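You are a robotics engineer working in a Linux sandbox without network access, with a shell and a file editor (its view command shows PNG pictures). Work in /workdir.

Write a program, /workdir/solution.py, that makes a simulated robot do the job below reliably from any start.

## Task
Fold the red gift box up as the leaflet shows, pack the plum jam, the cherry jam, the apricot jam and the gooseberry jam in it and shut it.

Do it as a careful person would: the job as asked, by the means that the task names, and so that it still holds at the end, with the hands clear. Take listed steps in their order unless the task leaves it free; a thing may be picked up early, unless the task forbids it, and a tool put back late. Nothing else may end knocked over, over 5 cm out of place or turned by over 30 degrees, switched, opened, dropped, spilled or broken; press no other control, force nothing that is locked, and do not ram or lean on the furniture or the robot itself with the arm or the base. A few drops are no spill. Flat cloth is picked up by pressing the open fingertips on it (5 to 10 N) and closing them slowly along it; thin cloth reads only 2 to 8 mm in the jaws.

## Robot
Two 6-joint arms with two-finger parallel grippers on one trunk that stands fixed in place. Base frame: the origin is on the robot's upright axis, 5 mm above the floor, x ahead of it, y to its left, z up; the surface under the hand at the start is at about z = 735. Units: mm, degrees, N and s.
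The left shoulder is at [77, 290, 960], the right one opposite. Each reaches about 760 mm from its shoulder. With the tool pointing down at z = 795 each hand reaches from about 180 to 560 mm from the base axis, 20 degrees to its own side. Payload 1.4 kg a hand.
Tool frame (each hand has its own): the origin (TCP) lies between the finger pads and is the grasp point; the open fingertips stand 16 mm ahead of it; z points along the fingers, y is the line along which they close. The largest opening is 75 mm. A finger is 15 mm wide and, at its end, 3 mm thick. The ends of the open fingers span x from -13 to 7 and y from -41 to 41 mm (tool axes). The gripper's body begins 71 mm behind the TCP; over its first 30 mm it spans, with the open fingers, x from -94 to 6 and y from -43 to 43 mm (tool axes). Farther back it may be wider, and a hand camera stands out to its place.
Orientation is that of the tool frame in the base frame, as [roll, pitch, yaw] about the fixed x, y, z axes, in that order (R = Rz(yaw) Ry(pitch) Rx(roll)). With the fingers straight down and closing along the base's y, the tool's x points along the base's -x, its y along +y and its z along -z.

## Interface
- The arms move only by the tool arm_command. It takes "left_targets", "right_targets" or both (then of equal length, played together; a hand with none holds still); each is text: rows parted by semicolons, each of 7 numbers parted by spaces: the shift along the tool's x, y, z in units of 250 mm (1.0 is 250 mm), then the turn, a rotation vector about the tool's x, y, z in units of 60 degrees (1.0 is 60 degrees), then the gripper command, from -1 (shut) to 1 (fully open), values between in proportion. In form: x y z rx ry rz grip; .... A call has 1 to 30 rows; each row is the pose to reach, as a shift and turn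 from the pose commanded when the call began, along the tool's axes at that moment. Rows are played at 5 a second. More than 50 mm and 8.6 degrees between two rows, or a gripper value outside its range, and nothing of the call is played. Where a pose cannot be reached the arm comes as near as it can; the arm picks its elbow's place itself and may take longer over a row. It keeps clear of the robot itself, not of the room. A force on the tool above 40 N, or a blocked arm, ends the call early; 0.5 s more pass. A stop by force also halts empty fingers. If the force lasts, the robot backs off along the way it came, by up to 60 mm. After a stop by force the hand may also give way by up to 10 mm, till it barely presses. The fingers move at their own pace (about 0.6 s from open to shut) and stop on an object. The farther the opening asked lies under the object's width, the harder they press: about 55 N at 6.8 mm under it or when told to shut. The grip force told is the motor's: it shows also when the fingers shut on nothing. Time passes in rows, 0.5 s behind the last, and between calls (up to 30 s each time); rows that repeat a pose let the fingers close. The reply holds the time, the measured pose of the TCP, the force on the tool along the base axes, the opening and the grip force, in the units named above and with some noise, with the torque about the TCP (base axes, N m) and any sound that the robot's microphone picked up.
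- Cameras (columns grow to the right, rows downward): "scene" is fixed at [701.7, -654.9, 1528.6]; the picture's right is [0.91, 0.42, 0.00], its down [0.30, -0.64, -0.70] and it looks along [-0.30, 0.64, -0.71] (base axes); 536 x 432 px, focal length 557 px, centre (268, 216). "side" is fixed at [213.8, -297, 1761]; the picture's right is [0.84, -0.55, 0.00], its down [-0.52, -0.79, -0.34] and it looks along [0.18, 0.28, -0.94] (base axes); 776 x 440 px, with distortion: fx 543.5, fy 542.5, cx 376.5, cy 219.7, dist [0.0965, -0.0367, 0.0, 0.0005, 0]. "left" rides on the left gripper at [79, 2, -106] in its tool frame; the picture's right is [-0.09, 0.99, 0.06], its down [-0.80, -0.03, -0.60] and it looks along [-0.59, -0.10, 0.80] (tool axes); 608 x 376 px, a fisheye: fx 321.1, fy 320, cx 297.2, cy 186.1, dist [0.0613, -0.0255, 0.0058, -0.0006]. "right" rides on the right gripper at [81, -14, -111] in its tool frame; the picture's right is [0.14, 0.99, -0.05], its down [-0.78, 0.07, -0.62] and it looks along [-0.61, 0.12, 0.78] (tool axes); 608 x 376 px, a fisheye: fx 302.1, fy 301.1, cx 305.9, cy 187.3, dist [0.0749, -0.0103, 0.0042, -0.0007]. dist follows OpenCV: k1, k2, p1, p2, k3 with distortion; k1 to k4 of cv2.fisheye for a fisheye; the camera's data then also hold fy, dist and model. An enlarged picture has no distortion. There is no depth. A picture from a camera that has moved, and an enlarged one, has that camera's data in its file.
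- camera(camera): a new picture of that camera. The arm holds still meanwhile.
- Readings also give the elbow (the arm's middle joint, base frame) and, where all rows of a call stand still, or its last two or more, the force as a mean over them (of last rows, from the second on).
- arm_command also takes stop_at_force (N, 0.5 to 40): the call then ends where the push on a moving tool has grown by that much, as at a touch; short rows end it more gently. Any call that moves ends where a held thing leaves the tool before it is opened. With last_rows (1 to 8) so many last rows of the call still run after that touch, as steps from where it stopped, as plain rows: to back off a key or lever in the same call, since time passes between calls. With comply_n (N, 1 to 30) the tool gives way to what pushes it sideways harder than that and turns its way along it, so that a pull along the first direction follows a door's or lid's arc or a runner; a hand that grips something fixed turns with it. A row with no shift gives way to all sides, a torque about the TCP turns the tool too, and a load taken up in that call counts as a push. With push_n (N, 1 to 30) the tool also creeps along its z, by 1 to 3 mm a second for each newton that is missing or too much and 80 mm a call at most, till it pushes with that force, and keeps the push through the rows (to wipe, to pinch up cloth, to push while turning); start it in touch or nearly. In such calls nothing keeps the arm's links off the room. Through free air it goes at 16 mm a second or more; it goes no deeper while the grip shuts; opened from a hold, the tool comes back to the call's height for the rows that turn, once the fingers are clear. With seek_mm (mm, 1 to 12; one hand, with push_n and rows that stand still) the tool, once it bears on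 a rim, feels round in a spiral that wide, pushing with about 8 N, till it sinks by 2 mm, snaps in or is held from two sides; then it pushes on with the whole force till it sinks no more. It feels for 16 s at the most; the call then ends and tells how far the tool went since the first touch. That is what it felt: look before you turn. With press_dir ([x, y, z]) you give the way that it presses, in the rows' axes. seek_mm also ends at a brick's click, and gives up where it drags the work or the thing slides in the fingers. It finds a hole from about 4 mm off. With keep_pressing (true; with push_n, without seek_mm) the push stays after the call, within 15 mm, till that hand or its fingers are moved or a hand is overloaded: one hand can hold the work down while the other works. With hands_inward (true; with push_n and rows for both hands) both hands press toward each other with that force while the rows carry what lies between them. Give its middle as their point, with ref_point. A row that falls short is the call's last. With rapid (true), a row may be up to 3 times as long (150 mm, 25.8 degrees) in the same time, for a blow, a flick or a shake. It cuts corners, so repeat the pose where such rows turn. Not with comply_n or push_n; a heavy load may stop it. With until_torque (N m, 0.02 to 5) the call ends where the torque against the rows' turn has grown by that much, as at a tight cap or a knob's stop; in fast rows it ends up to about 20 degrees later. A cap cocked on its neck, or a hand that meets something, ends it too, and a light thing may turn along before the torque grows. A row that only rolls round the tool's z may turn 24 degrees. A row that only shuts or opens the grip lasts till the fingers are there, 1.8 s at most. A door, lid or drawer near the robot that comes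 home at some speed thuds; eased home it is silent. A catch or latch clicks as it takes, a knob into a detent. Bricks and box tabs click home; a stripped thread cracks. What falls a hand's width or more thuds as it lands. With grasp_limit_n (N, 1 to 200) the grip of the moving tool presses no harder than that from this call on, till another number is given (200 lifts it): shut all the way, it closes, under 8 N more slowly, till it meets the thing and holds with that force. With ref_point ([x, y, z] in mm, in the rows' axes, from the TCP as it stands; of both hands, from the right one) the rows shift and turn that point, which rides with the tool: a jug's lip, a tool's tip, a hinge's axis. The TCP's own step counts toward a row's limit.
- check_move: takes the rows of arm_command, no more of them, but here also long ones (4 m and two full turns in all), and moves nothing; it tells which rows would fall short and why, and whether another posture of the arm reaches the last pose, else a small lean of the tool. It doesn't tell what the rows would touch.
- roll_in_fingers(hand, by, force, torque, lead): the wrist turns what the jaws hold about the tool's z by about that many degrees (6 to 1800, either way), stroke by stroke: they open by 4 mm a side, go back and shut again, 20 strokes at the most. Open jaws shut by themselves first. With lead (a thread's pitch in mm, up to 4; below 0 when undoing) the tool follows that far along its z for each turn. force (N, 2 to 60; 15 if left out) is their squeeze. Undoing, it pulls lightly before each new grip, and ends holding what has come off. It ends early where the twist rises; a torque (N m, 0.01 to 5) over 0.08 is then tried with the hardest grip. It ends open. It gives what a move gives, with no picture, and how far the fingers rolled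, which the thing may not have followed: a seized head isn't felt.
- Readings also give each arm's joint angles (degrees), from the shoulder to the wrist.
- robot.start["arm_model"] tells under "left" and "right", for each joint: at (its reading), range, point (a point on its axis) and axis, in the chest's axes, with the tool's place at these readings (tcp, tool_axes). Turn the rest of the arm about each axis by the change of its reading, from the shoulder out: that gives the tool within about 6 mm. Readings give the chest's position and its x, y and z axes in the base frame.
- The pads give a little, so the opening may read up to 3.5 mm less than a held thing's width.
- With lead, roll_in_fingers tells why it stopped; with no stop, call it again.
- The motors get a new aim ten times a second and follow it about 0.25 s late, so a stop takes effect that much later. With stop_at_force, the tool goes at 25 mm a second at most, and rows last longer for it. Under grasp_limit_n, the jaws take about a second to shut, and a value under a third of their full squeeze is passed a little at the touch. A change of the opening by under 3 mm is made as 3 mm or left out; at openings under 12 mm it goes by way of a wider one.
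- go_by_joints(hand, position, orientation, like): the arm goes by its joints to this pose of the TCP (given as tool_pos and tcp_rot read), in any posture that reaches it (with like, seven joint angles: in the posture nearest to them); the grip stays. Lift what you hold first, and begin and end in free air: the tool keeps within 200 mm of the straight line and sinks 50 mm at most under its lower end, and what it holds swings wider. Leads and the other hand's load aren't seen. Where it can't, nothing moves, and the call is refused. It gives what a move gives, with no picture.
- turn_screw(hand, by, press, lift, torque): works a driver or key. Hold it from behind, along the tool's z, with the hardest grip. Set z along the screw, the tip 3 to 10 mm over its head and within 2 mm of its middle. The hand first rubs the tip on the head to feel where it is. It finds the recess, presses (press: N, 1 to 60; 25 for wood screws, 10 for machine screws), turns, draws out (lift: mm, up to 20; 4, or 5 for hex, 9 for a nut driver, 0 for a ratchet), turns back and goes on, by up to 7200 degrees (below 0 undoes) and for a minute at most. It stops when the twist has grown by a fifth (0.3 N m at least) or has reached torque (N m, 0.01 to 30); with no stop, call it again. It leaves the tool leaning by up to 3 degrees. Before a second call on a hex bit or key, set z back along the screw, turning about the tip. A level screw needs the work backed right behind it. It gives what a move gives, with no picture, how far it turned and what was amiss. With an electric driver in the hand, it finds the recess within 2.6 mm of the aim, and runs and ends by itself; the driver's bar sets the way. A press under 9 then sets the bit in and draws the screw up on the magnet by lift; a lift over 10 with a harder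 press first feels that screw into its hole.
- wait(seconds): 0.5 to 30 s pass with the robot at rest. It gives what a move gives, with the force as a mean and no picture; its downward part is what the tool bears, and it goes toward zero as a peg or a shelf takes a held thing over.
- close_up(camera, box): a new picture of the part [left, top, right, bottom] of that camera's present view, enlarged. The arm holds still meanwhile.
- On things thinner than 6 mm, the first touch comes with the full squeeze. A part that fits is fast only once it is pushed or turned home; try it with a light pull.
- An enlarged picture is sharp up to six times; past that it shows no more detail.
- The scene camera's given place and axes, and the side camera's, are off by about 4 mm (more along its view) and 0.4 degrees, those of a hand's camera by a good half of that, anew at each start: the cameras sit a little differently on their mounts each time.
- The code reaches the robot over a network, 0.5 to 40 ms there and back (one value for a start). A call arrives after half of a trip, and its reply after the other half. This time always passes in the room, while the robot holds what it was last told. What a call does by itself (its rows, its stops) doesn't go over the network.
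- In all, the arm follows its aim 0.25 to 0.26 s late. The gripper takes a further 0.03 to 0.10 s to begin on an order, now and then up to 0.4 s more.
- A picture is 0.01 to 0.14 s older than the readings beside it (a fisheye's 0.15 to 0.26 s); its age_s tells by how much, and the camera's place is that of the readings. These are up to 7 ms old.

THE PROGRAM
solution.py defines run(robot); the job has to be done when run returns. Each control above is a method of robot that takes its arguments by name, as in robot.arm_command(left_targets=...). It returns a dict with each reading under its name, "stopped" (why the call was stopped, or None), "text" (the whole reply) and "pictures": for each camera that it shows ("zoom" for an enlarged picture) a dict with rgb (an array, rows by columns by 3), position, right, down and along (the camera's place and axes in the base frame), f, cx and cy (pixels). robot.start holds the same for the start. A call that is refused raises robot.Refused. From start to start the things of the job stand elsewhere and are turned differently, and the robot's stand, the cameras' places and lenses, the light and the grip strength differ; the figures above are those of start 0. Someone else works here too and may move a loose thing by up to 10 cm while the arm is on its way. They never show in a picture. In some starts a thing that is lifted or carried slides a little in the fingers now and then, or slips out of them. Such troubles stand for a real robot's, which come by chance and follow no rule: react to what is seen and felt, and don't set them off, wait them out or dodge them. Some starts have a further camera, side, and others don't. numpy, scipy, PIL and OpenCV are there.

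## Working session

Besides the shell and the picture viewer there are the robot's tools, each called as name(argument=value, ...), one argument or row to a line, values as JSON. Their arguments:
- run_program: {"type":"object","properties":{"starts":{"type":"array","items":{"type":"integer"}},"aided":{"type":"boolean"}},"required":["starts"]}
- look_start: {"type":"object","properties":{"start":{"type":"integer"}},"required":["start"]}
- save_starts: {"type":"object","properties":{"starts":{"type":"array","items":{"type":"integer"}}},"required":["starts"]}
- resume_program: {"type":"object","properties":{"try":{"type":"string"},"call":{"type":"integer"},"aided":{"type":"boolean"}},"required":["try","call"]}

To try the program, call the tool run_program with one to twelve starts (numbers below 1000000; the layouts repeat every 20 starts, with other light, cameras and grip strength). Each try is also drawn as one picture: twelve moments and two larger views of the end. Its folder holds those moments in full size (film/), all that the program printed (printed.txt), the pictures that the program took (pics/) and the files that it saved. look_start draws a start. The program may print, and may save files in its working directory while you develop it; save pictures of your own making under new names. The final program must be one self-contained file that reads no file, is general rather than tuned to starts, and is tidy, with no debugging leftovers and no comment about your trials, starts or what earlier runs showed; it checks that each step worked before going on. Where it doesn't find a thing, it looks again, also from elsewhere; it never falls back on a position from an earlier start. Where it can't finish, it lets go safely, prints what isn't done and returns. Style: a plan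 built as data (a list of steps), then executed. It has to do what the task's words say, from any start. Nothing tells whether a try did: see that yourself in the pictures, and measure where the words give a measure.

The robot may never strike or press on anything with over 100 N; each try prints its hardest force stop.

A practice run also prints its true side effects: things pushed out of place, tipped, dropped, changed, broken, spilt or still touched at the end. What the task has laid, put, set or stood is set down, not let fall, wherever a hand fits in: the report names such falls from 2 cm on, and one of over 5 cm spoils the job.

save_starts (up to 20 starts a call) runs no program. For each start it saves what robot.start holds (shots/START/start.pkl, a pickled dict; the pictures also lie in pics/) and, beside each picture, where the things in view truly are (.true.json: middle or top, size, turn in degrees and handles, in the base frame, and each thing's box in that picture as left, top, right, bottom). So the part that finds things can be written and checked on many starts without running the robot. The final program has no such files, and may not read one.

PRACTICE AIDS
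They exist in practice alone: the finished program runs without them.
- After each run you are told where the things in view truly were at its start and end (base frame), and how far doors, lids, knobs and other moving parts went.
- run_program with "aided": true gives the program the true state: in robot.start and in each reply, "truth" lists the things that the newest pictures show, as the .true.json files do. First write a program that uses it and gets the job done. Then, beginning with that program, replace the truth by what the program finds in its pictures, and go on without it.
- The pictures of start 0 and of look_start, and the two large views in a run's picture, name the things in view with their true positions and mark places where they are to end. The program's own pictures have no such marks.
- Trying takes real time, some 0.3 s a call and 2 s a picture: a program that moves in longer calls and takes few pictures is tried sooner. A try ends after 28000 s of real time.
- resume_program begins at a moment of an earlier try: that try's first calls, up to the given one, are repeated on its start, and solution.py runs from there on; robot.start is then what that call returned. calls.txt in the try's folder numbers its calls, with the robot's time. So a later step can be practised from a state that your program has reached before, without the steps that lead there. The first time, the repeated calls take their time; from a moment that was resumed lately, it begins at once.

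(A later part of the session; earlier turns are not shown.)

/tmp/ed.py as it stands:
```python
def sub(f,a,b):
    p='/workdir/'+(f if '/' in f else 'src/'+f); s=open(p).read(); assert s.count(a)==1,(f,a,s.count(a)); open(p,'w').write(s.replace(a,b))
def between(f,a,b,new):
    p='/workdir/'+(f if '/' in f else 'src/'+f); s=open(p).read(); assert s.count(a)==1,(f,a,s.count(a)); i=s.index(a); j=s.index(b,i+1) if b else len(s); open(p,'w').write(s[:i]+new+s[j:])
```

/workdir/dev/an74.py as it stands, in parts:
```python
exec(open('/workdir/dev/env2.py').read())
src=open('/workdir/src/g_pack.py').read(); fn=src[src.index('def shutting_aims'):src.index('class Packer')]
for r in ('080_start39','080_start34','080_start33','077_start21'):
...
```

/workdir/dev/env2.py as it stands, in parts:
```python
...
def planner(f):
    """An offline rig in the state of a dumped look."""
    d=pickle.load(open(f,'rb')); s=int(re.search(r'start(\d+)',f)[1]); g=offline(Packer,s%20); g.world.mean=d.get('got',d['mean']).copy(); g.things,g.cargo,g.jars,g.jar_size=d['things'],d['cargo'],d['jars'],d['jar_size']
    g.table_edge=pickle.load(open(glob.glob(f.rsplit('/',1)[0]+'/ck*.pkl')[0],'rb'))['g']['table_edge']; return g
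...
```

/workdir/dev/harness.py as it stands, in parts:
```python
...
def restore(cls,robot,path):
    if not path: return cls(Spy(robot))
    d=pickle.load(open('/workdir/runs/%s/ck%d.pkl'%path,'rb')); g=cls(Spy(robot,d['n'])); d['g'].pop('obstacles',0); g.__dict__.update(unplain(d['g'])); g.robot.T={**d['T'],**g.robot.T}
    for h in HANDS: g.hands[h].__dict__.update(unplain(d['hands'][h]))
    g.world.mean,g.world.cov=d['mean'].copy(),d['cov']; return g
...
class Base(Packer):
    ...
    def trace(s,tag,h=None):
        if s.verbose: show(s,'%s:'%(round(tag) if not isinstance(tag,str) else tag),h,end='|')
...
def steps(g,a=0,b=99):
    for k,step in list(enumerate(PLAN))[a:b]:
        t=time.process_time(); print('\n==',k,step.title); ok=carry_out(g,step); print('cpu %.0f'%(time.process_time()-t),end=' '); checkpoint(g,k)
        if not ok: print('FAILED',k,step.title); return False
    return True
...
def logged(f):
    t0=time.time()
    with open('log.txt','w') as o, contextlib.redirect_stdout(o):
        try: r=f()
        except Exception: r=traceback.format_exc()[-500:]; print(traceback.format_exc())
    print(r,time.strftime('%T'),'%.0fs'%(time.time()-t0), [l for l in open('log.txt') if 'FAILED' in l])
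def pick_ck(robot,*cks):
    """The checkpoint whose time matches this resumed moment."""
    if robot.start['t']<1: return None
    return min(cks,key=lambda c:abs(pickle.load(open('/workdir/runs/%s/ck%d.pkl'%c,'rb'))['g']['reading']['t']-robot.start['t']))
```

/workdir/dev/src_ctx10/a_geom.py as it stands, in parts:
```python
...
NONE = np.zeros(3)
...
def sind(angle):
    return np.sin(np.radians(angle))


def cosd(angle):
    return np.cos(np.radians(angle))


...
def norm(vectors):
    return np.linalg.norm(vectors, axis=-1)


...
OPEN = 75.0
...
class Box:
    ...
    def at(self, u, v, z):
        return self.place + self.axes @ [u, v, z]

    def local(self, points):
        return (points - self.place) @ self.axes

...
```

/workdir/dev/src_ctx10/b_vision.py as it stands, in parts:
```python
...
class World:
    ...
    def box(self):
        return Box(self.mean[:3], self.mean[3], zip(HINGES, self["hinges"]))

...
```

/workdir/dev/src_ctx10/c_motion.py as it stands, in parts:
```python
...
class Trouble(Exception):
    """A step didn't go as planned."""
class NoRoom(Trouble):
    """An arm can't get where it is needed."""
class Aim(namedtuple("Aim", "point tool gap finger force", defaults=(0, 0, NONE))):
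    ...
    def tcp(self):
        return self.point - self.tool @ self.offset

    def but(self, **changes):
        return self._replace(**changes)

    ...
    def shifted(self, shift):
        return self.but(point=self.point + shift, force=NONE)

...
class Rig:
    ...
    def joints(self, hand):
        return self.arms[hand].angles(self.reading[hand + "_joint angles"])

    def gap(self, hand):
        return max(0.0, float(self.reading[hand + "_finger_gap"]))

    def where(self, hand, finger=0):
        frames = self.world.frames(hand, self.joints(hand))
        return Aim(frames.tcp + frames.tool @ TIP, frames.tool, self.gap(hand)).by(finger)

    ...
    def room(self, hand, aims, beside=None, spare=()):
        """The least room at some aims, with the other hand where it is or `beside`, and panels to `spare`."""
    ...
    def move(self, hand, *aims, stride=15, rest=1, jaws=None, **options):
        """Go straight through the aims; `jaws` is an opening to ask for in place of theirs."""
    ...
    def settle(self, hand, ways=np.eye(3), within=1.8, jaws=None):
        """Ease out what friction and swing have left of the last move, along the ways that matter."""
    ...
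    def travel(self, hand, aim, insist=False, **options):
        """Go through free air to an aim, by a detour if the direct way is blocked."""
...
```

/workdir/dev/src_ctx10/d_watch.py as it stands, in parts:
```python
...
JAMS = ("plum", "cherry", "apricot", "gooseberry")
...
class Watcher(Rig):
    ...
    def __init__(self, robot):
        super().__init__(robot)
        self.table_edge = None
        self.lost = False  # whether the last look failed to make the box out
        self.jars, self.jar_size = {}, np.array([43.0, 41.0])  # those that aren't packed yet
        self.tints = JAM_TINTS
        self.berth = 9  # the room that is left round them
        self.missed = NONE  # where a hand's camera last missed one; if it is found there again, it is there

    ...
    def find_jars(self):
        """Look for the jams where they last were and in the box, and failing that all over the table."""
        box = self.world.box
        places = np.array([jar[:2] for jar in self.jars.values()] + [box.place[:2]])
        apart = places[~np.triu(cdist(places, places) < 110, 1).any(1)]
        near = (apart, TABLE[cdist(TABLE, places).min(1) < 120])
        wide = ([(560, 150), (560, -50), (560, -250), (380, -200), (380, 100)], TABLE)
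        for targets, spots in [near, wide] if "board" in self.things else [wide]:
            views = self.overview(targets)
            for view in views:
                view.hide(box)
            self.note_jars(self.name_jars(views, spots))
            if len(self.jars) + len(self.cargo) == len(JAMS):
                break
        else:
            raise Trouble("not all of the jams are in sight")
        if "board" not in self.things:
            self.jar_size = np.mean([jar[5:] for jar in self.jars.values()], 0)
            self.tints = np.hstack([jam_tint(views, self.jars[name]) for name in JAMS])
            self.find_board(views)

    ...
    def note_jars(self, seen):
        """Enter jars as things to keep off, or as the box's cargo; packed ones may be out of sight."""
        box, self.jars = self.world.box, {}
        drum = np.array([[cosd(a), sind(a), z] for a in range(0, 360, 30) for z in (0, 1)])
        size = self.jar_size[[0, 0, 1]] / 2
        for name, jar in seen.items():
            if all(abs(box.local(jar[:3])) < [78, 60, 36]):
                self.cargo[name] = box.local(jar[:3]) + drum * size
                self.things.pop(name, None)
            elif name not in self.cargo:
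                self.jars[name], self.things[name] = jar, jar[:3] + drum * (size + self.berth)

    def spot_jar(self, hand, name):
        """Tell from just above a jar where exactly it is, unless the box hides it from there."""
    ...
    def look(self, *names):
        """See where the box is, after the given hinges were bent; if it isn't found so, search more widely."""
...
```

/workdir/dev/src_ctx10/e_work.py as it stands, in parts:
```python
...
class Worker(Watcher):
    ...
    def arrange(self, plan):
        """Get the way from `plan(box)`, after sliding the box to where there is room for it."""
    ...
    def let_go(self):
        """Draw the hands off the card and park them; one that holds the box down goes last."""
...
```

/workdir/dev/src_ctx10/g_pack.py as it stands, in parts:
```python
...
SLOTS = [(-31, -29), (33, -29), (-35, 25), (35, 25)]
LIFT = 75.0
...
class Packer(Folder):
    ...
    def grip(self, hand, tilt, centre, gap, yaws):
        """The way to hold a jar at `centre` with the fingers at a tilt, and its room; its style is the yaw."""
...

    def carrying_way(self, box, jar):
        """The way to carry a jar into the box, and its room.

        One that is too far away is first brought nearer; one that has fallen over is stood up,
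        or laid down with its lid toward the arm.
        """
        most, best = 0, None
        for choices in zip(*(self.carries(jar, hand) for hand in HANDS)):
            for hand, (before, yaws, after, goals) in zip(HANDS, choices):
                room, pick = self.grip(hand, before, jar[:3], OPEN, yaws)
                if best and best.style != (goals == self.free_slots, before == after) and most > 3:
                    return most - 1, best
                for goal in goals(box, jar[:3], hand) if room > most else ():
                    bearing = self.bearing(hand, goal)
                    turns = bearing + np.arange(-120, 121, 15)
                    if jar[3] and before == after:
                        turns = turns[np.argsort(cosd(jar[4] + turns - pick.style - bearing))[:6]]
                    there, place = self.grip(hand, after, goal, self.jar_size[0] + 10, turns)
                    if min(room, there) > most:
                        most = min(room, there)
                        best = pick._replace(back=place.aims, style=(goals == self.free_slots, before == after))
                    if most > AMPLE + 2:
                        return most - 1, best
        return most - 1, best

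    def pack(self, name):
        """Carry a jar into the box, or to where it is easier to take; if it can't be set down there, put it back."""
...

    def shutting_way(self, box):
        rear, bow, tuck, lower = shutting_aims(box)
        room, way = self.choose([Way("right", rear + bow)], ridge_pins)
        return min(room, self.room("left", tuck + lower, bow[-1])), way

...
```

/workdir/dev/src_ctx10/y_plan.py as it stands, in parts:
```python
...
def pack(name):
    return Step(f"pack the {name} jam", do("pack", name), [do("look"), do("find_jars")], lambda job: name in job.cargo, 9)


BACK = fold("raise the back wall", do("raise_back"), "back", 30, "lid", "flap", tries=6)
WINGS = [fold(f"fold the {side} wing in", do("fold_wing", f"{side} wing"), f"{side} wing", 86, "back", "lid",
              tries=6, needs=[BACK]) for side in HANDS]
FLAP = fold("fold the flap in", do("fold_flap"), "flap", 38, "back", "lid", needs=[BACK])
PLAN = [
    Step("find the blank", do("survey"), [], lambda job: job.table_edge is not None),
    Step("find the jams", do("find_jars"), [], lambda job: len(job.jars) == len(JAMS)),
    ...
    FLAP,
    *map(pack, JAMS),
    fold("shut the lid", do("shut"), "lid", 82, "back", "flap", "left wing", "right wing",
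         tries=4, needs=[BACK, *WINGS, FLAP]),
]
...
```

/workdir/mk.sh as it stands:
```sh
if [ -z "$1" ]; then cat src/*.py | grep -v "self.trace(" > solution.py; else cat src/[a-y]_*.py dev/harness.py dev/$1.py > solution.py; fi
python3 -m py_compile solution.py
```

```bash
cd /workdir && cp -r src dev/src_ctx11a && grep -n "def standing" -A8 src/a_geom.py && python3 - <<'E'
exec(open('/workdir/ed.py').read())
between('src/g_pack.py','        self.things.pop(name, None)\n        hand, (above','    def shutting_way','''        jar = self.jars[name]
        self.things.pop(name, None)
        if self.cargo.pop(name, None) is None:
            way = self.arrange(lambda box: self.carrying_way(box, jar, OPEN))
        elif not (way := self.carrying_way(self.world.box, jar, self.jar_size[0] + 10)[1]):
            raise NoRoom(f"the fingers can't get round the {name} jam where it fell")
        hand, (above, _, pick), (*_, place), *_ = way
        self.travel(hand, above, grasp_limit_n=200)
        pick = pick.shifted(self.spot_jar(hand, name) - jar[:3])
        for height in (42, 0):
            self.move(hand, pick.shifted(height * Z), stride=10)
            self.settle(hand)
        self.move(hand, pick, jaws=0, rest=4)
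        if not self.jar_size.min() - 8 < self.gap(hand) < self.jar_size.max() + 6:
            self.move(hand, pick, rest=2)
            raise Trouble(f"the {name} jam isn't between the fingers")
        self.carrying, self.lifted = hand, name
        try:
            self.move(hand, pick.shifted(LIFT * Z).but(gap=place.gap), jaws=0)
            self.set_down(hand, place)
            jar[:3] = place.tcp
        finally:
            if self.carrying:
                self.set_down(hand, pick, insist=True)

    def set_down(self, hand, place, insist=False):
        """Lower a jar till it stands, and let go; one that has slid down in the fingers lands early."""
        above = place.shifted(LIFT * Z)
        self.travel(hand, above, insist, jaws=0)
        self.move(hand, place.shifted(48 * Z), jaws=0)
        self.settle(hand, jaws=0)
        for height in (28, 14, 0):
            self.move(hand, place.shifted(height * Z).but(force=-2 * Z), jaws=0, stride=5, rest=2)
            early = self.where(hand).tcp[2] - place.tcp[2]
            if early > height + 6:
                break
        if early > self.jar_size[1] - 3 and not insist:
            self.move(hand, above, jaws=0)
            raise Trouble("something is in the jar's way")
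        if early > 6:
            place = place.shifted(early * Z)
            self.move(hand, place.but(force=-2 * Z), jaws=0)
        self.trace("down", hand)
        self.carrying = self.lifted = None
        self.move(hand, place, rest=2)
        self.move(hand, above)

''')
sub('src/g_pack.py','def carrying_way(self, box, jar):\n        """The way to carry a jar into the box, and its room.','def carrying_way(self, box, jar, gap):\n        """The way to carry a jar into the box, taking it with the fingers opened to `gap`, and its room.')
sub('src/g_pack.py','self.grip(hand, before, jar[:3], OPEN, yaws)','self.grip(hand, before, jar[:3], gap, yaws)')
sub('src/d_watch.py','''                self.things.pop(name, None)
            elif''','''                self.things.pop(name, None)
                if jar[3] or name == self.lifted:  # it fell there, and is still to be stood in its place
                    self.jars[name] = jar
            elif''')
sub('src/d_watch.py','len(self.jars) + len(self.cargo) == len(JAMS)','len(self.jars | self.cargo) == len(JAMS)')
sub('src/d_watch.py','''        self.missed = NONE''','''        self.lifted = None  # the one that was lifted and hasn't been set down since
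        self.missed = NONE''')
sub('src/y_plan.py','''do("find_jars")], lambda job: name in job.cargo, 9)''','''do("find_jars")],
                lambda job: name in job.cargo and name not in job.jars, tries=9)''')
sub('src/y_plan.py','PLAN = [\n','PACKING = [pack(name) for name in JAMS]\nPLAN = [\n')
sub('src/y_plan.py','    *map(pack, JAMS),\n','    *PACKING,\n')
sub('src/y_plan.py','needs=[BACK, *WINGS, FLAP]','needs=[BACK, *WINGS, FLAP, *PACKING]')
E
sed -n '/def pack/,/def set_down/p' src/g_pack.py | head -12; grep -n "def shutting_way" src/g_pack.py; python3 --version
cat > dev/an76.py <<'E'
exec(open('/workdir/dev/env2.py').read())
f=sorted(glob.glob('/workdir/runs/081_start517/look*.pkl'))
f=[x for x in f if int(x[-8:-4])>1100][0]
rng=np.random.default_rng(int(sys.argv[1]))
drum = np.array([[cosd(a), sind(a), z] for a in range(0, 360, 30) for z in (0, 1)])
for it in range(12):
    g=planner(f); box=g.world.box; n=it%4; g.things={'board':g.things['board']}; size=g.jar_size[[0,0,1]]/2
    g.cargo={JAMS[k]:np.r_[SLOTS[k],22]+drum*size for k in range(n)}
    lying=it%3>0; head=rng.uniform(0,360)
    ext=(21*(abs(cosd(head))+abs(sind(head))) if lying else 21)
    while True:
        p=np.clip(rng.uniform([-70,-52],[70,48]),[-78+ext,-62+ext],[78-ext,60-ext])
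        if all(norm(p-SLOTS[k])>44 for k in range(n)): break
    jar=np.r_[box.at(*p,22),90*lying,head+box.yaw,g.jar_size]
    t=time.time(); room,w=g.carrying_way(box,jar,g.jar_size[0]+10)
    print(n,p.round(),'L%d'%head if lying else 'up','room %.1f'%room,w and (w.hand,w.style,box.local(w.back[-1].tcp).round()),'%.0fs'%(time.time()-t))
E
for i in 1 2 3; do python3 dev/an76.py $i > /tmp/o$i & done; wait; cat /tmp/o1 /tmp/o2 /tmp/o3
```

```text
388:    def standing(self, names=PANELS):
389-        points = self.cloud(["floor", *names])
390-        return points[points[:, 2] > self.place[2] + 5]
391-
    def pack(self, name):
        """Carry a jar into the box, or to where it is easier to take; if it can't be set down there, put it back."""
        if self.berth:  # the folding is over, and the fingers have to go between the jars
            self.berth = 0
            self.find_jars()
        if name not in self.jars:
            raise Trouble(f"the {name} jam isn't in sight")
        jar = self.jars[name]
        self.things.pop(name, None)
        if self.cargo.pop(name, None) is None:
            way = self.arrange(lambda box: self.carrying_way(box, jar, OPEN))
        elif not (way := self.carrying_way(self.world.box, jar, self.jar_size[0] + 10)[1]):
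158:    def shutting_way(self, box):
Python 3.13.15
0 [ 57. -38.] up room 2.1 ('left', (False, True), array([ 27., -20.,  29.])) 1s
1 [ 46. -11.] L341 room 10.6 ('left', (False, True), array([ 37., 227.,  20.])) 0s
2 [-52.  23.] L197 room 0.2 ('left', (False, True), array([ 37., 227.,  20.])) 0s
3 [57. 20.] up room 4.9 ('right', (True, True), array([35., 25., 23.])) 1s
0 [-31. -36.] L194 room 8.7 ('left', (False, True), array([ 37., 227.,  20.])) 0s
1 [17. 26.] L349 room 17.1 ('left', (False, True), array([ 37., 227.,  20.])) 0s
2 [-57.  12.] up room 4.7 ('left', (True, True), array([-35.,  25.,  23.])) 0s
3 [26. 27.] L306 room 3.4 ('right', (False, False), array([ 147., -301.,   20.])) 1s
0 [ 42. -33.] L68 room 3.3 ('right', (False, True), array([ -2., -26.,  20.])) 0s
1 [50. 34.] up room 7.5 ('right', (True, True), array([ 33., -29.,  23.])) 1s
2 [-48.  13.] L315 room 2.9 ('left', (False, True), array([ 37., 227.,  20.])) 0s
3 [43. 35.] L259 room 2.1 ('right', (False, False), array([ 147., -301.,   20.])) 0s
0 [-28.  29.] up room 10.0 ('left', (True, True), array([-31., -29.,  23.])) 0s
1 [14. 21.] L33 room 11.6 ('left', (False, True), array([ 37., 227.,  20.])) 0s
2 [19. 33.] L67 room 8.2 ('left', (False, True), array([ 37., 227.,  20.])) 0s
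3 [55. 26.] up room 5.7 ('right', (True, True), array([15., 19., 23.])) 2s
0 [50. -5.] L114 room 3.1 ('left', (True, False), array([35., 25., 23.])) 0s
1 [-42.  33.] L249 room 9.7 ('left', (False, True), array([ 37., 227.,  20.])) 0s
2 [49. 12.] up room 7.3 ('right', (True, True), array([-35.,  25.,  23.])) 1s
3 [49. 31.] L146 room 9.2 ('left', (False, True), array([ 37., 227.,  20.])) 0s
0 [48.  7.] L138 room 3.1 ('left', (True, False), array([35., 25., 23.])) 1s
1 [ 15. -41.] up room 9.8 ('left', (True, True), array([ 33., -29.,  23.])) 0s
2 [55. 23.] L7 room 2.9 ('right', (False, True), array([ 147., -301.,   20.])) 0s
3 [50. 26.] L206 room 5.1 ('left', (False, True), array([ 73., 204.,  20.])) 0s
0 [-37.  28.] up room 8.4 ('left', (True, True), array([-31., -29.,  23.])) 0s
1 [ 33. -33.] L209 room 6.9 ('left', (False, True), array([ 37., 227.,  20.])) 0s
2 [12. 22.] L140 room 9.9 ('right', (False, True), array([ 147., -301.,   20.])) 1s
3 [22. 39.] up room 2.7 ('right', (True, True), array([35., 25., 23.])) 1s
0 [ 18. -22.] L74 room 3.1 ('left', (True, False), array([35., 25., 23.])) 1s
1 [ 31. -30.] L267 room 7.3 ('left', (False, True), array([ 37., 227.,  20.])) 0s
2 [22. 16.] up room 13.1 ('right', (True, True), array([-35.,  25.,  23.])) 0s
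3 [15. 32.] L295 room 4.6 ('left', (False, True), array([ 37., 227.,  29.])) 1s
0 [ 41. -37.] L283 room 12.5 ('left', (False, True), array([ 37., 227.,  20.])) 0s
1 [-40.  34.] up room 10.6 ('right', (True, True), array([ 33., -29.,  23.])) 0s
2 [48. 30.] L45 room 7.0 ('left', (False, True), array([ 37., 227.,  20.])) 0s
3 [13. 15.] L254 room 0.8 ('left', (False, True), array([ 37., 227.,  29.])) 0s
```

```bash
cd /workdir && cat > dev/x21.py <<'E'
def run(robot):
    g=restore(J,robot,pick_ck(robot,('081_start517',1092),('081_start516',878))); g.lifted=None
    k=17 if g.robot.n==1092 else 16
    logged(lambda: steps(g,k,k+2))
E
sh mk.sh x21
```

```text
(no output)
```

resume_program(
  try="081_start517",
  call=1092,
  aided=true,
)

```text
start 517: the program ran to its end; ended at 2086 s after 92 calls; force stops 0; side effects: none; picture: runs/084_start517/film.png
truly, at the start (base frame, mm): red gift box middle [267.0, -5.0, 747.0], turned 175.0 degrees; plum jam middle [469.0, -108.0, 775.0], turned -30.0 degrees; red gift box inside top [267.0, -7.0, 749.0], turned 175.0 degrees; cherry jam middle [484.0, -193.0, 775.0], turned 9.0 degrees; apricot jam middle [485.0, -245.0, 775.0], turned 151.0 degrees; gooseberry jam middle [509.0, -343.0, 775.0], turned -170.0 degrees; red gift box lid flap middle [243.0, -296.0, 747.0], turned to 0.0 degrees (shut 90.0, open 0.0); red gift box left lid wing middle [356.0, -216.0, 747.0], turned to 0.0 degrees (shut 90.0, open 0.0); red gift box front wall middle [275.0, 97.0, 747.0], turned to -0.0 degrees (shut 90.0, open 0.0); red gift box back wall middle [258.0, -107.0, 747.0], turned to -0.0 degrees (shut 90.0, open 0.0); red gift box right side middle [150.0, 4.0, 747.0], turned to 0.0 degrees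 (shut 90.0, open 0.0); red gift box left side middle [383.0, -15.0, 747.0], turned to 0.0 degrees (shut 90.0, open 0.0); red gift box lid middle [250.0, -204.0, 747.0], turned to 0.0 degrees (shut 90.0, open 0.0); red gift box wall top middle [278.0, 125.0, 747.0], turned to -0.0 degrees (shut 90.0, open 0.0); red gift box right front ear middle [159.0, 106.0, 747.0], turned to -0.0 degrees (shut 90.0, open 0.0); red gift box left front ear middle [392.0, 87.0, 747.0], turned to -0.0 degrees (shut 90.0, open 0.0)
truly, at the end (base frame, mm): red gift box middle [339.0, 24.0, 747.0], turned 169.0 degrees; plum jam middle [293.0, 13.0, 770.0], turned -114.0 degrees; red gift box inside top [339.0, 22.0, 749.0], turned 169.0 degrees; cherry jam middle [361.0, -16.0, 770.0], turned 97.0 degrees; apricot jam middle [304.0, 54.0, 770.0], turned -133.0 degrees; gooseberry jam middle [510.0, -343.0, 775.0], turned -172.0 degrees; red gift box lid flap middle [305.0, -147.0, 923.0], turned to 55.5 degrees (shut 90.0, open 0.0); red gift box lid middle [309.0, -124.0, 841.0], turned to 25.0 degrees (shut 90.0, open 0.0); red gift box left lid wing middle [395.0, -125.0, 853.0], turned to 98.7 degrees (shut 90.0, open 0.0); red gift box right lid wing middle [230.0, -92.0, 853.0], turned to 99.3 degrees (shut 90.0, open 0.0); jam board middle [500.0, -209.0, 750.0], turned 100.0 degrees; red gift box wall top middle [353.0, 96.0, 798.0], turned to 87.1 degrees (shut 90.0, open 0.0); red gift box front wall middle [354.0, 99.0, 773.0], turned to 89.4 degrees (shut 90.0, open 0.0); red gift box inner wall middle [353.0, 92.0, 773.0], turned to 92.1 degrees (shut 90.0, open 0.0); red gift box back wall middle [320.0, -71.0, 763.0], turned to 37.3 degrees (shut 90.0, open 0.0);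 red gift box right side middle [249.0, 42.0, 773.0], turned to 89.3 degrees (shut 90.0, open 0.0)
truly, parts that move: red gift box lid flap turns from 90 (shut) to 0 (open) degrees: 0 at the start, 0 to 55.5 on the way, 55.5 at the end; red gift box left lid wing turns from 90 (shut) to 0 (open) degrees: 0 at the start, 0 to 98.7 on the way, 98.7 at the end; red gift box front wall turns from 90 (shut) to 0 (open) degrees: -0 at the start, -0 to 89.4 on the way, 89.4 at the end; red gift box back wall turns from 90 (shut) to 0 (open) degrees: -0 at the start, -0 to 37.3 on the way, 37.3 at the end; red gift box right side turns from 90 (shut) to 0 (open) degrees: 0 at the start, 0 to 89.3 on the way, 89.3 at the end; red gift box left side turns from 90 (shut) to 0 (open) degrees: 0 at the start, 0 to 89.3 on the way, 89.3 at the end; red gift box lid turns from 90 (shut) to 0 (open) degrees: 0 at the start, 0 to 25 on the way, 25 at the end; red gift box wall top turns from 90 (shut) to 0 (open) degrees: -0 at the start, -0 to 87.1 on the way, 87.1 at the end
True 00:58:52 116s []
```

resume_program(
  try="081_start516",
  call=878,
  aided=true,
)

```text
start 516: the program ran to its end; ended at 1932 s after 170 calls; force stops 0; side effects: none; picture: runs/085_start516/film.png
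truly, at the start (base frame, mm): red gift box middle [386.0, -31.0, 736.0], turned 179.0 degrees; plum jam middle [597.0, -182.0, 763.0], turned 37.0 degrees; red gift box inside top [386.0, -33.0, 738.0], turned 179.0 degrees; cherry jam middle [645.0, -9.0, 763.0], turned -122.0 degrees; apricot jam middle [617.0, -100.0, 763.0], turned 0.0 degrees; gooseberry jam middle [566.0, -290.0, 763.0], turned -155.0 degrees; red gift box lid middle [381.0, -230.0, 736.0], turned to 0.0 degrees (shut 90.0, open 0.0); red gift box right lid wing middle [275.0, -231.0, 736.0], turned to 0.0 degrees (shut 90.0, open 0.0); red gift box lid flap middle [379.0, -323.0, 736.0], turned to 0.0 degrees (shut 90.0, open 0.0); red gift box back wall middle [384.0, -133.0, 736.0], turned to -0.0 degrees (shut 90.0, open 0.0); red gift box left lid wing middle [488.0, -236.0, 736.0], turned to 0.0 degrees (shut 90.0, open 0.0); red gift box right back ear middle [267.0, -130.0, 736.0], turned to 0.0 degrees (shut 90.0, open 0.0); red gift box left back ear middle [501.0, -136.0, 736.0], turned to 0.0 degrees (shut 90.0, open 0.0); red gift box right side middle [269.0, -28.0, 736.0], turned to 0.0 degrees (shut 90.0, open 0.0); red gift box left side middle [504.0, -34.0, 736.0], turned to 0.0 degrees (shut 90.0, open 0.0); jam board middle [613.0, -151.0, 739.0], turned -106.0 degrees
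truly, at the end (base frame, mm): red gift box middle [364.0, 19.0, 736.0], turned 176.0 degrees; plum jam middle [323.0, -17.0, 759.0], turned 57.0 degrees; red gift box inside top [364.0, 17.0, 738.0], turned 176.0 degrees; cherry jam middle [393.0, -17.0, 759.0], turned 29.0 degrees; apricot jam middle [617.0, -100.0, 763.0], turned 0.0 degrees; gooseberry jam middle [566.0, -290.0, 763.0], turned -155.0 degrees; red gift box lid flap middle [351.0, -149.0, 917.0], turned to 54.2 degrees (shut 90.0, open 0.0); red gift box lid middle [353.0, -128.0, 834.0], turned to 23.8 degrees (shut 90.0, open 0.0); red gift box right lid wing middle [270.0, -105.0, 845.0], turned to 99.8 degrees (shut 90.0, open 0.0); red gift box left lid wing middle [437.0, -118.0, 845.0], turned to 99.3 degrees (shut 90.0, open 0.0); red gift box wall top middle [370.0, 92.0, 788.0], turned to 87.0 degrees (shut 90.0, open 0.0); red gift box front wall middle [370.0, 95.0, 762.0], turned to 89.4 degrees (shut 90.0, open 0.0); red gift box inner wall middle [369.0, 88.0, 763.0], turned to 92.2 degrees (shut 90.0, open 0.0); red gift box back wall middle [356.0, -77.0, 753.0], turned to 40.3 degrees (shut 90.0, open 0.0); red gift box right back ear middle [295.0, -45.0, 762.0], turned to 97.8 degrees (shut 90.0, open 0.0)
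truly, parts that move: red gift box lid turns from 90 (shut) to 0 (open) degrees: 0 at the start, 0 to 24 on the way, 23.8 at the end; red gift box right lid wing turns from 90 (shut) to 0 (open) degrees: 0 at the start, 0 to 99.8 on the way, 99.8 at the end; red gift box lid flap turns from 90 (shut) to 0 (open) degrees: 0 at the start, 0 to 54.2 on the way, 54.2 at the end; red gift box back wall turns from 90 (shut) to 0 (open) degrees: -0 at the start, -0 to 40.8 on the way, 40.3 at the end; red gift box left lid wing turns from 90 (shut) to 0 (open) degrees: 0 at the start, 0 to 99.3 on the way, 99.3 at the end; red gift box right back ear turns from 90 (shut) to 0 (open) degrees: 0 at the start, 0 to 99.3 on the way, 97.8 at the end; red gift box left back ear turns from 90 (shut) to 0 (open) degrees: 0 at the start, 0 to 99 on the way, 99 at the end; red gift box right side turns from 90 (shut) to 0 (open) degrees: 0 at the start, 0 to 89.7 on the way, 89.7 at the end
True 01:03:22 217s []
```

```bash
cd /workdir && cat runs/084_start517/log.txt runs/085_start516/log.txt | cut -c1-250
```

```text
== 17 pack the cherry jam
spot right [ 4.4  1.6 -1.3] down: box=339,24,-11 front=89 top=87 inner=92 back=37 lid=25 flap=56 LS=89 LFE=90 LBE=100 LW=99 RS=89 RFE=90 RBE=99 RW=99 r(24,-30,5 g39)|
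look  s 0.90 p1.3/-0.6 
jars 5 p[0, 1, 1] a[1, -1, -1] g[-1, 0, 0] c[1, 0, 0]
cpu 6 [ck 1137 17]

== 18 pack the apricot jam
spot right [ 4.6  0.  -1. ] down:  r(-39,32,6 g39)|
look  s 0.88 p1.3/-0.7 
jars 5 a[0, 1, 1] p[0, 0, 3] g[1, -1, -1] c[0, 1, 1]
cpu 5 [ck 1184 18]

== 16 pack the plum jam
jars 7 c[0, -1, -3] a[2, -1, -2] p[1, -1, -2] g[0, -1, -2]
spot right [ 2.9 -0.3 -1.8] down: box=363,17,-4 front=89 top=87 inner=92 back=41 lid=24 flap=54 LS=89 LFE=90 LBE=99 LW=99 RS=90 RFE=90 RBE=98 RW=100 r(-32,-28,4 g40)|
look box=364,18,-5 back=40 s 0.88 p1.9/0.9 
jars 6 p[-1, 1, -2] c[0, -1, -2] a[0, 0, -2] g[0, 0, -1]
cpu 11 [ck 946 16]

== 17 pack the cherry jam
spot right [10.   1.7 -2.4] down:  r(148,-117,3 g39)|
look  s 0.89 p2.0/0.9 
jars 6 p[-1, 1, -2] c[-1, 0, -2] a[0, -1, -2] g[-1, 0, -1]
spot right [ 2.3 -0.4 -2.3] down:  r(24,-28,3 g40)|
look box=364,19,-4 s 0.88 p1.2/-0.1 
jars 6 p[-1, 2, -1] c[-1, 1, -2] a[1, 0, -3] g[-1, 1, -1]
cpu 13 [ck 1048 17]
```

```bash
cd /workdir && cat > dev/x21.py <<'E'
def run(robot):
    if robot.start['t']>1900:
        g=restore(J,robot,('081_start517',1092)); g.lifted='cherry'; g.reading.update(robot.start); g.robot.n=1100
        for n,e in g.hands.items(): e.told,e.aim,e.known=g.joints(n),g.where(n),False
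        def f(): g.let_go(); g.look(); g.find_jars(); return steps(g,17,18)
    else:
        g=restore(J,robot,('081_start516',878)); g.lifted='plum'; g.berth=0; g.note_jars(dict(g.jars)); g.things.pop('plum'); g.robot.n=905
        w=g.carrying_way(g.world.box,g.jars['plum'],OPEN)[1]; g.reading.update(robot.start); g.carrying='right'
        e=g.hands['right']; e.told,e.aim,e.known=g.joints('right'),g.where('right').but(gap=52),False
        def f(): g.set_down('right',w.back[-1]); g.let_go(); g.look(); g.find_jars(); return g.cargo.keys(),g.jars.keys()
    logged(f)
E
sh mk.sh x21
```

```text
(no output)
```

resume_program(
  try="082_start517",
  call=1100,
  aided=true,
)

```text
start 517: the program ran to its end; ended at 2084 s after 85 calls; force stops 0; side effects: taster cherry was dropped, not set down; cherry jam was let fall 6 cm into its place; picture: runs/086_start517/film.png
truly, at the start (base frame, mm): red gift box middle [267.0, -5.0, 747.0], turned 175.0 degrees; plum jam middle [469.0, -108.0, 775.0], turned -30.0 degrees; red gift box inside top [267.0, -7.0, 749.0], turned 175.0 degrees; cherry jam middle [484.0, -193.0, 775.0], turned 9.0 degrees; apricot jam middle [485.0, -245.0, 775.0], turned 151.0 degrees; gooseberry jam middle [509.0, -343.0, 775.0], turned -170.0 degrees; red gift box lid flap middle [243.0, -296.0, 747.0], turned to 0.0 degrees (shut 90.0, open 0.0); red gift box left lid wing middle [356.0, -216.0, 747.0], turned to 0.0 degrees (shut 90.0, open 0.0); red gift box front wall middle [275.0, 97.0, 747.0], turned to -0.0 degrees (shut 90.0, open 0.0); red gift box back wall middle [258.0, -107.0, 747.0], turned to -0.0 degrees (shut 90.0, open 0.0); red gift box right side middle [150.0, 4.0, 747.0], turned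 to 0.0 degrees (shut 90.0, open 0.0); red gift box left side middle [383.0, -15.0, 747.0], turned to 0.0 degrees (shut 90.0, open 0.0); red gift box lid middle [250.0, -204.0, 747.0], turned to 0.0 degrees (shut 90.0, open 0.0); red gift box wall top middle [278.0, 125.0, 747.0], turned to -0.0 degrees (shut 90.0, open 0.0); red gift box right front ear middle [159.0, 106.0, 747.0], turned to -0.0 degrees (shut 90.0, open 0.0); red gift box left front ear middle [392.0, 87.0, 747.0], turned to -0.0 degrees (shut 90.0, open 0.0)
truly, at the end (base frame, mm): red gift box middle [339.0, 24.0, 747.0], turned 169.0 degrees; plum jam middle [293.0, 13.0, 770.0], turned -114.0 degrees; red gift box inside top [339.0, 22.0, 749.0], turned 169.0 degrees; cherry jam middle [359.0, -7.0, 770.0], turned 82.0 degrees; apricot jam middle [489.0, -244.0, 775.0], turned 149.0 degrees; gooseberry jam middle [510.0, -343.0, 775.0], turned -172.0 degrees; red gift box lid flap middle [305.0, -147.0, 923.0], turned to 55.5 degrees (shut 90.0, open 0.0); red gift box lid middle [309.0, -124.0, 841.0], turned to 25.0 degrees (shut 90.0, open 0.0); red gift box left lid wing middle [395.0, -125.0, 853.0], turned to 98.7 degrees (shut 90.0, open 0.0); red gift box right lid wing middle [230.0, -92.0, 853.0], turned to 99.3 degrees (shut 90.0, open 0.0); jam board middle [500.0, -209.0, 750.0], turned 100.0 degrees; red gift box wall top middle [353.0, 96.0, 798.0], turned to 87.1 degrees (shut 90.0, open 0.0); red gift box front wall middle [354.0, 99.0, 773.0], turned to 89.4 degrees (shut 90.0, open 0.0); red gift box inner wall middle [353.0, 92.0, 773.0], turned to 92.1 degrees (shut 90.0, open 0.0); red gift box back wall middle [320.0, -71.0, 763.0], turned to 37.3 degrees (shut 90.0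, open 0.0); red gift box right side middle [249.0, 42.0, 773.0], turned to 89.3 degrees (shut 90.0, open 0.0)
truly, parts that move: red gift box lid flap turns from 90 (shut) to 0 (open) degrees: 0 at the start, 0 to 55.5 on the way, 55.5 at the end; red gift box left lid wing turns from 90 (shut) to 0 (open) degrees: 0 at the start, 0 to 98.7 on the way, 98.7 at the end; red gift box front wall turns from 90 (shut) to 0 (open) degrees: -0 at the start, -0 to 89.4 on the way, 89.4 at the end; red gift box back wall turns from 90 (shut) to 0 (open) degrees: -0 at the start, -0 to 37.3 on the way, 37.3 at the end; red gift box right side turns from 90 (shut) to 0 (open) degrees: 0 at the start, 0 to 89.3 on the way, 89.3 at the end; red gift box left side turns from 90 (shut) to 0 (open) degrees: 0 at the start, 0 to 89.3 on the way, 89.3 at the end; red gift box lid turns from 90 (shut) to 0 (open) degrees: 0 at the start, 0 to 25 on the way, 25 at the end; red gift box wall top turns from 90 (shut) to 0 (open) degrees: -0 at the start, -0 to 87.1 on the way, 87.1 at the end
True 01:06:11 100s []
```

resume_program(
  try="083_start516",
  call=905,
  aided=true,
)

```text
start 516: the program ran to its end; ended at 1764 s after 45 calls; force stops 0; side effects: none; picture: runs/087_start516/film.png
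truly, at the start (base frame, mm): red gift box middle [386.0, -31.0, 736.0], turned 179.0 degrees; plum jam middle [597.0, -182.0, 763.0], turned 37.0 degrees; red gift box inside top [386.0, -33.0, 738.0], turned 179.0 degrees; cherry jam middle [645.0, -9.0, 763.0], turned -122.0 degrees; apricot jam middle [617.0, -100.0, 763.0], turned 0.0 degrees; gooseberry jam middle [566.0, -290.0, 763.0], turned -155.0 degrees; red gift box lid middle [381.0, -230.0, 736.0], turned to 0.0 degrees (shut 90.0, open 0.0); red gift box right lid wing middle [275.0, -231.0, 736.0], turned to 0.0 degrees (shut 90.0, open 0.0); red gift box lid flap middle [379.0, -323.0, 736.0], turned to 0.0 degrees (shut 90.0, open 0.0); red gift box back wall middle [384.0, -133.0, 736.0], turned to -0.0 degrees (shut 90.0, open 0.0); red gift box left lid wing middle [488.0, -236.0, 736.0], turned to 0.0 degrees (shut 90.0, open 0.0); red gift box right back ear middle [267.0, -130.0, 736.0], turned to 0.0 degrees (shut 90.0, open 0.0); red gift box left back ear middle [501.0, -136.0, 736.0], turned to 0.0 degrees (shut 90.0, open 0.0); red gift box right side middle [269.0, -28.0, 736.0], turned to 0.0 degrees (shut 90.0, open 0.0); red gift box left side middle [504.0, -34.0, 736.0], turned to 0.0 degrees (shut 90.0, open 0.0); jam board middle [613.0, -151.0, 739.0], turned -106.0 degrees
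truly, at the end (base frame, mm): red gift box middle [364.0, 18.0, 736.0], turned 176.0 degrees; plum jam middle [325.0, -16.0, 759.0], turned 57.0 degrees; red gift box inside top [363.0, 16.0, 738.0], turned 176.0 degrees; cherry jam middle [645.0, -9.0, 763.0], turned -122.0 degrees; apricot jam middle [617.0, -100.0, 763.0], turned 0.0 degrees; gooseberry jam middle [566.0, -290.0, 763.0], turned -155.0 degrees; red gift box lid flap middle [351.0, -149.0, 917.0], turned to 54.2 degrees (shut 90.0, open 0.0); red gift box lid middle [352.0, -128.0, 834.0], turned to 23.9 degrees (shut 90.0, open 0.0); red gift box right lid wing middle [270.0, -106.0, 845.0], turned to 99.8 degrees (shut 90.0, open 0.0); red gift box left lid wing middle [437.0, -119.0, 845.0], turned to 99.3 degrees (shut 90.0, open 0.0); red gift box wall top middle [369.0, 91.0, 788.0], turned to 87.0 degrees (shut 90.0, open 0.0); red gift box front wall middle [369.0, 94.0, 762.0], turned to 89.4 degrees (shut 90.0, open 0.0); red gift box inner wall middle [369.0, 87.0, 763.0], turned to 92.2 degrees (shut 90.0, open 0.0); red gift box back wall middle [356.0, -78.0, 753.0], turned to 40.5 degrees (shut 90.0, open 0.0); red gift box right back ear middle [295.0, -46.0, 762.0], turned to 98.2 degrees (shut 90.0, open 0.0)
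truly, parts that move: red gift box lid turns from 90 (shut) to 0 (open) degrees: 0 at the start, 0 to 24 on the way, 23.9 at the end; red gift box right lid wing turns from 90 (shut) to 0 (open) degrees: 0 at the start, 0 to 99.8 on the way, 99.8 at the end; red gift box lid flap turns from 90 (shut) to 0 (open) degrees: 0 at the start, 0 to 54.2 on the way, 54.2 at the end; red gift box back wall turns from 90 (shut) to 0 (open) degrees: -0 at the start, -0 to 40.8 on the way, 40.5 at the end; red gift box left lid wing turns from 90 (shut) to 0 (open) degrees: 0 at the start, 0 to 99.3 on the way, 99.3 at the end; red gift box right back ear turns from 90 (shut) to 0 (open) degrees: 0 at the start, 0 to 99.3 on the way, 98.2 at the end; red gift box left back ear turns from 90 (shut) to 0 (open) degrees: 0 at the start, 0 to 99 on the way, 99 at the end; red gift box right side turns from 90 (shut) to 0 (open) degrees: 0 at the start, 0 to 89.7 on the way, 89.7 at the end
(dict_keys(['plum']), dict_keys(['cherry', 'apricot', 'gooseberry'])) 01:08:26 58s []
```

```bash
cd /workdir && cat runs/086_start517/log.txt runs/087_start516/log.txt | cut -c1-250
```

```text
look box=339,24,-11 front=89 top=87 inner=92 back=37 lid=25 flap=56 LS=89 LFE=90 LBE=100 LW=99 RS=89 RFE=90 RBE=99 RW=99 s 0.90 p1.4/-0.6 
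jars 7 p[1, 1, 1] g[0, 0, 0] a[0, -1, 0] c[1, 0, 1]

== 17 pack the cherry jam
spot left [ 1.2 -0.2  1.1] down:  l(29,-30,9 g39)|
look  s 0.88 p1.4/-0.6 
jars 5 p[1, 1, 0] g[2, -1, -2] a[1, -1, -1] c[0, 0, 1]
cpu 5 [ck 1185 17]
down: box=364,17,-4 front=89 top=87 inner=92 back=41 lid=24 flap=54 LS=89 LFE=90 LBE=99 LW=99 RS=90 RFE=90 RBE=98 RW=100 r(-33,-28,4 g40)|
look box=364,18,-4 back=40 s 0.89 p1.6/-0.0 
jars 7 p[-1, 2, -1] c[0, -1, -2] a[2, -1, -2] g[0, -1, -2]
```

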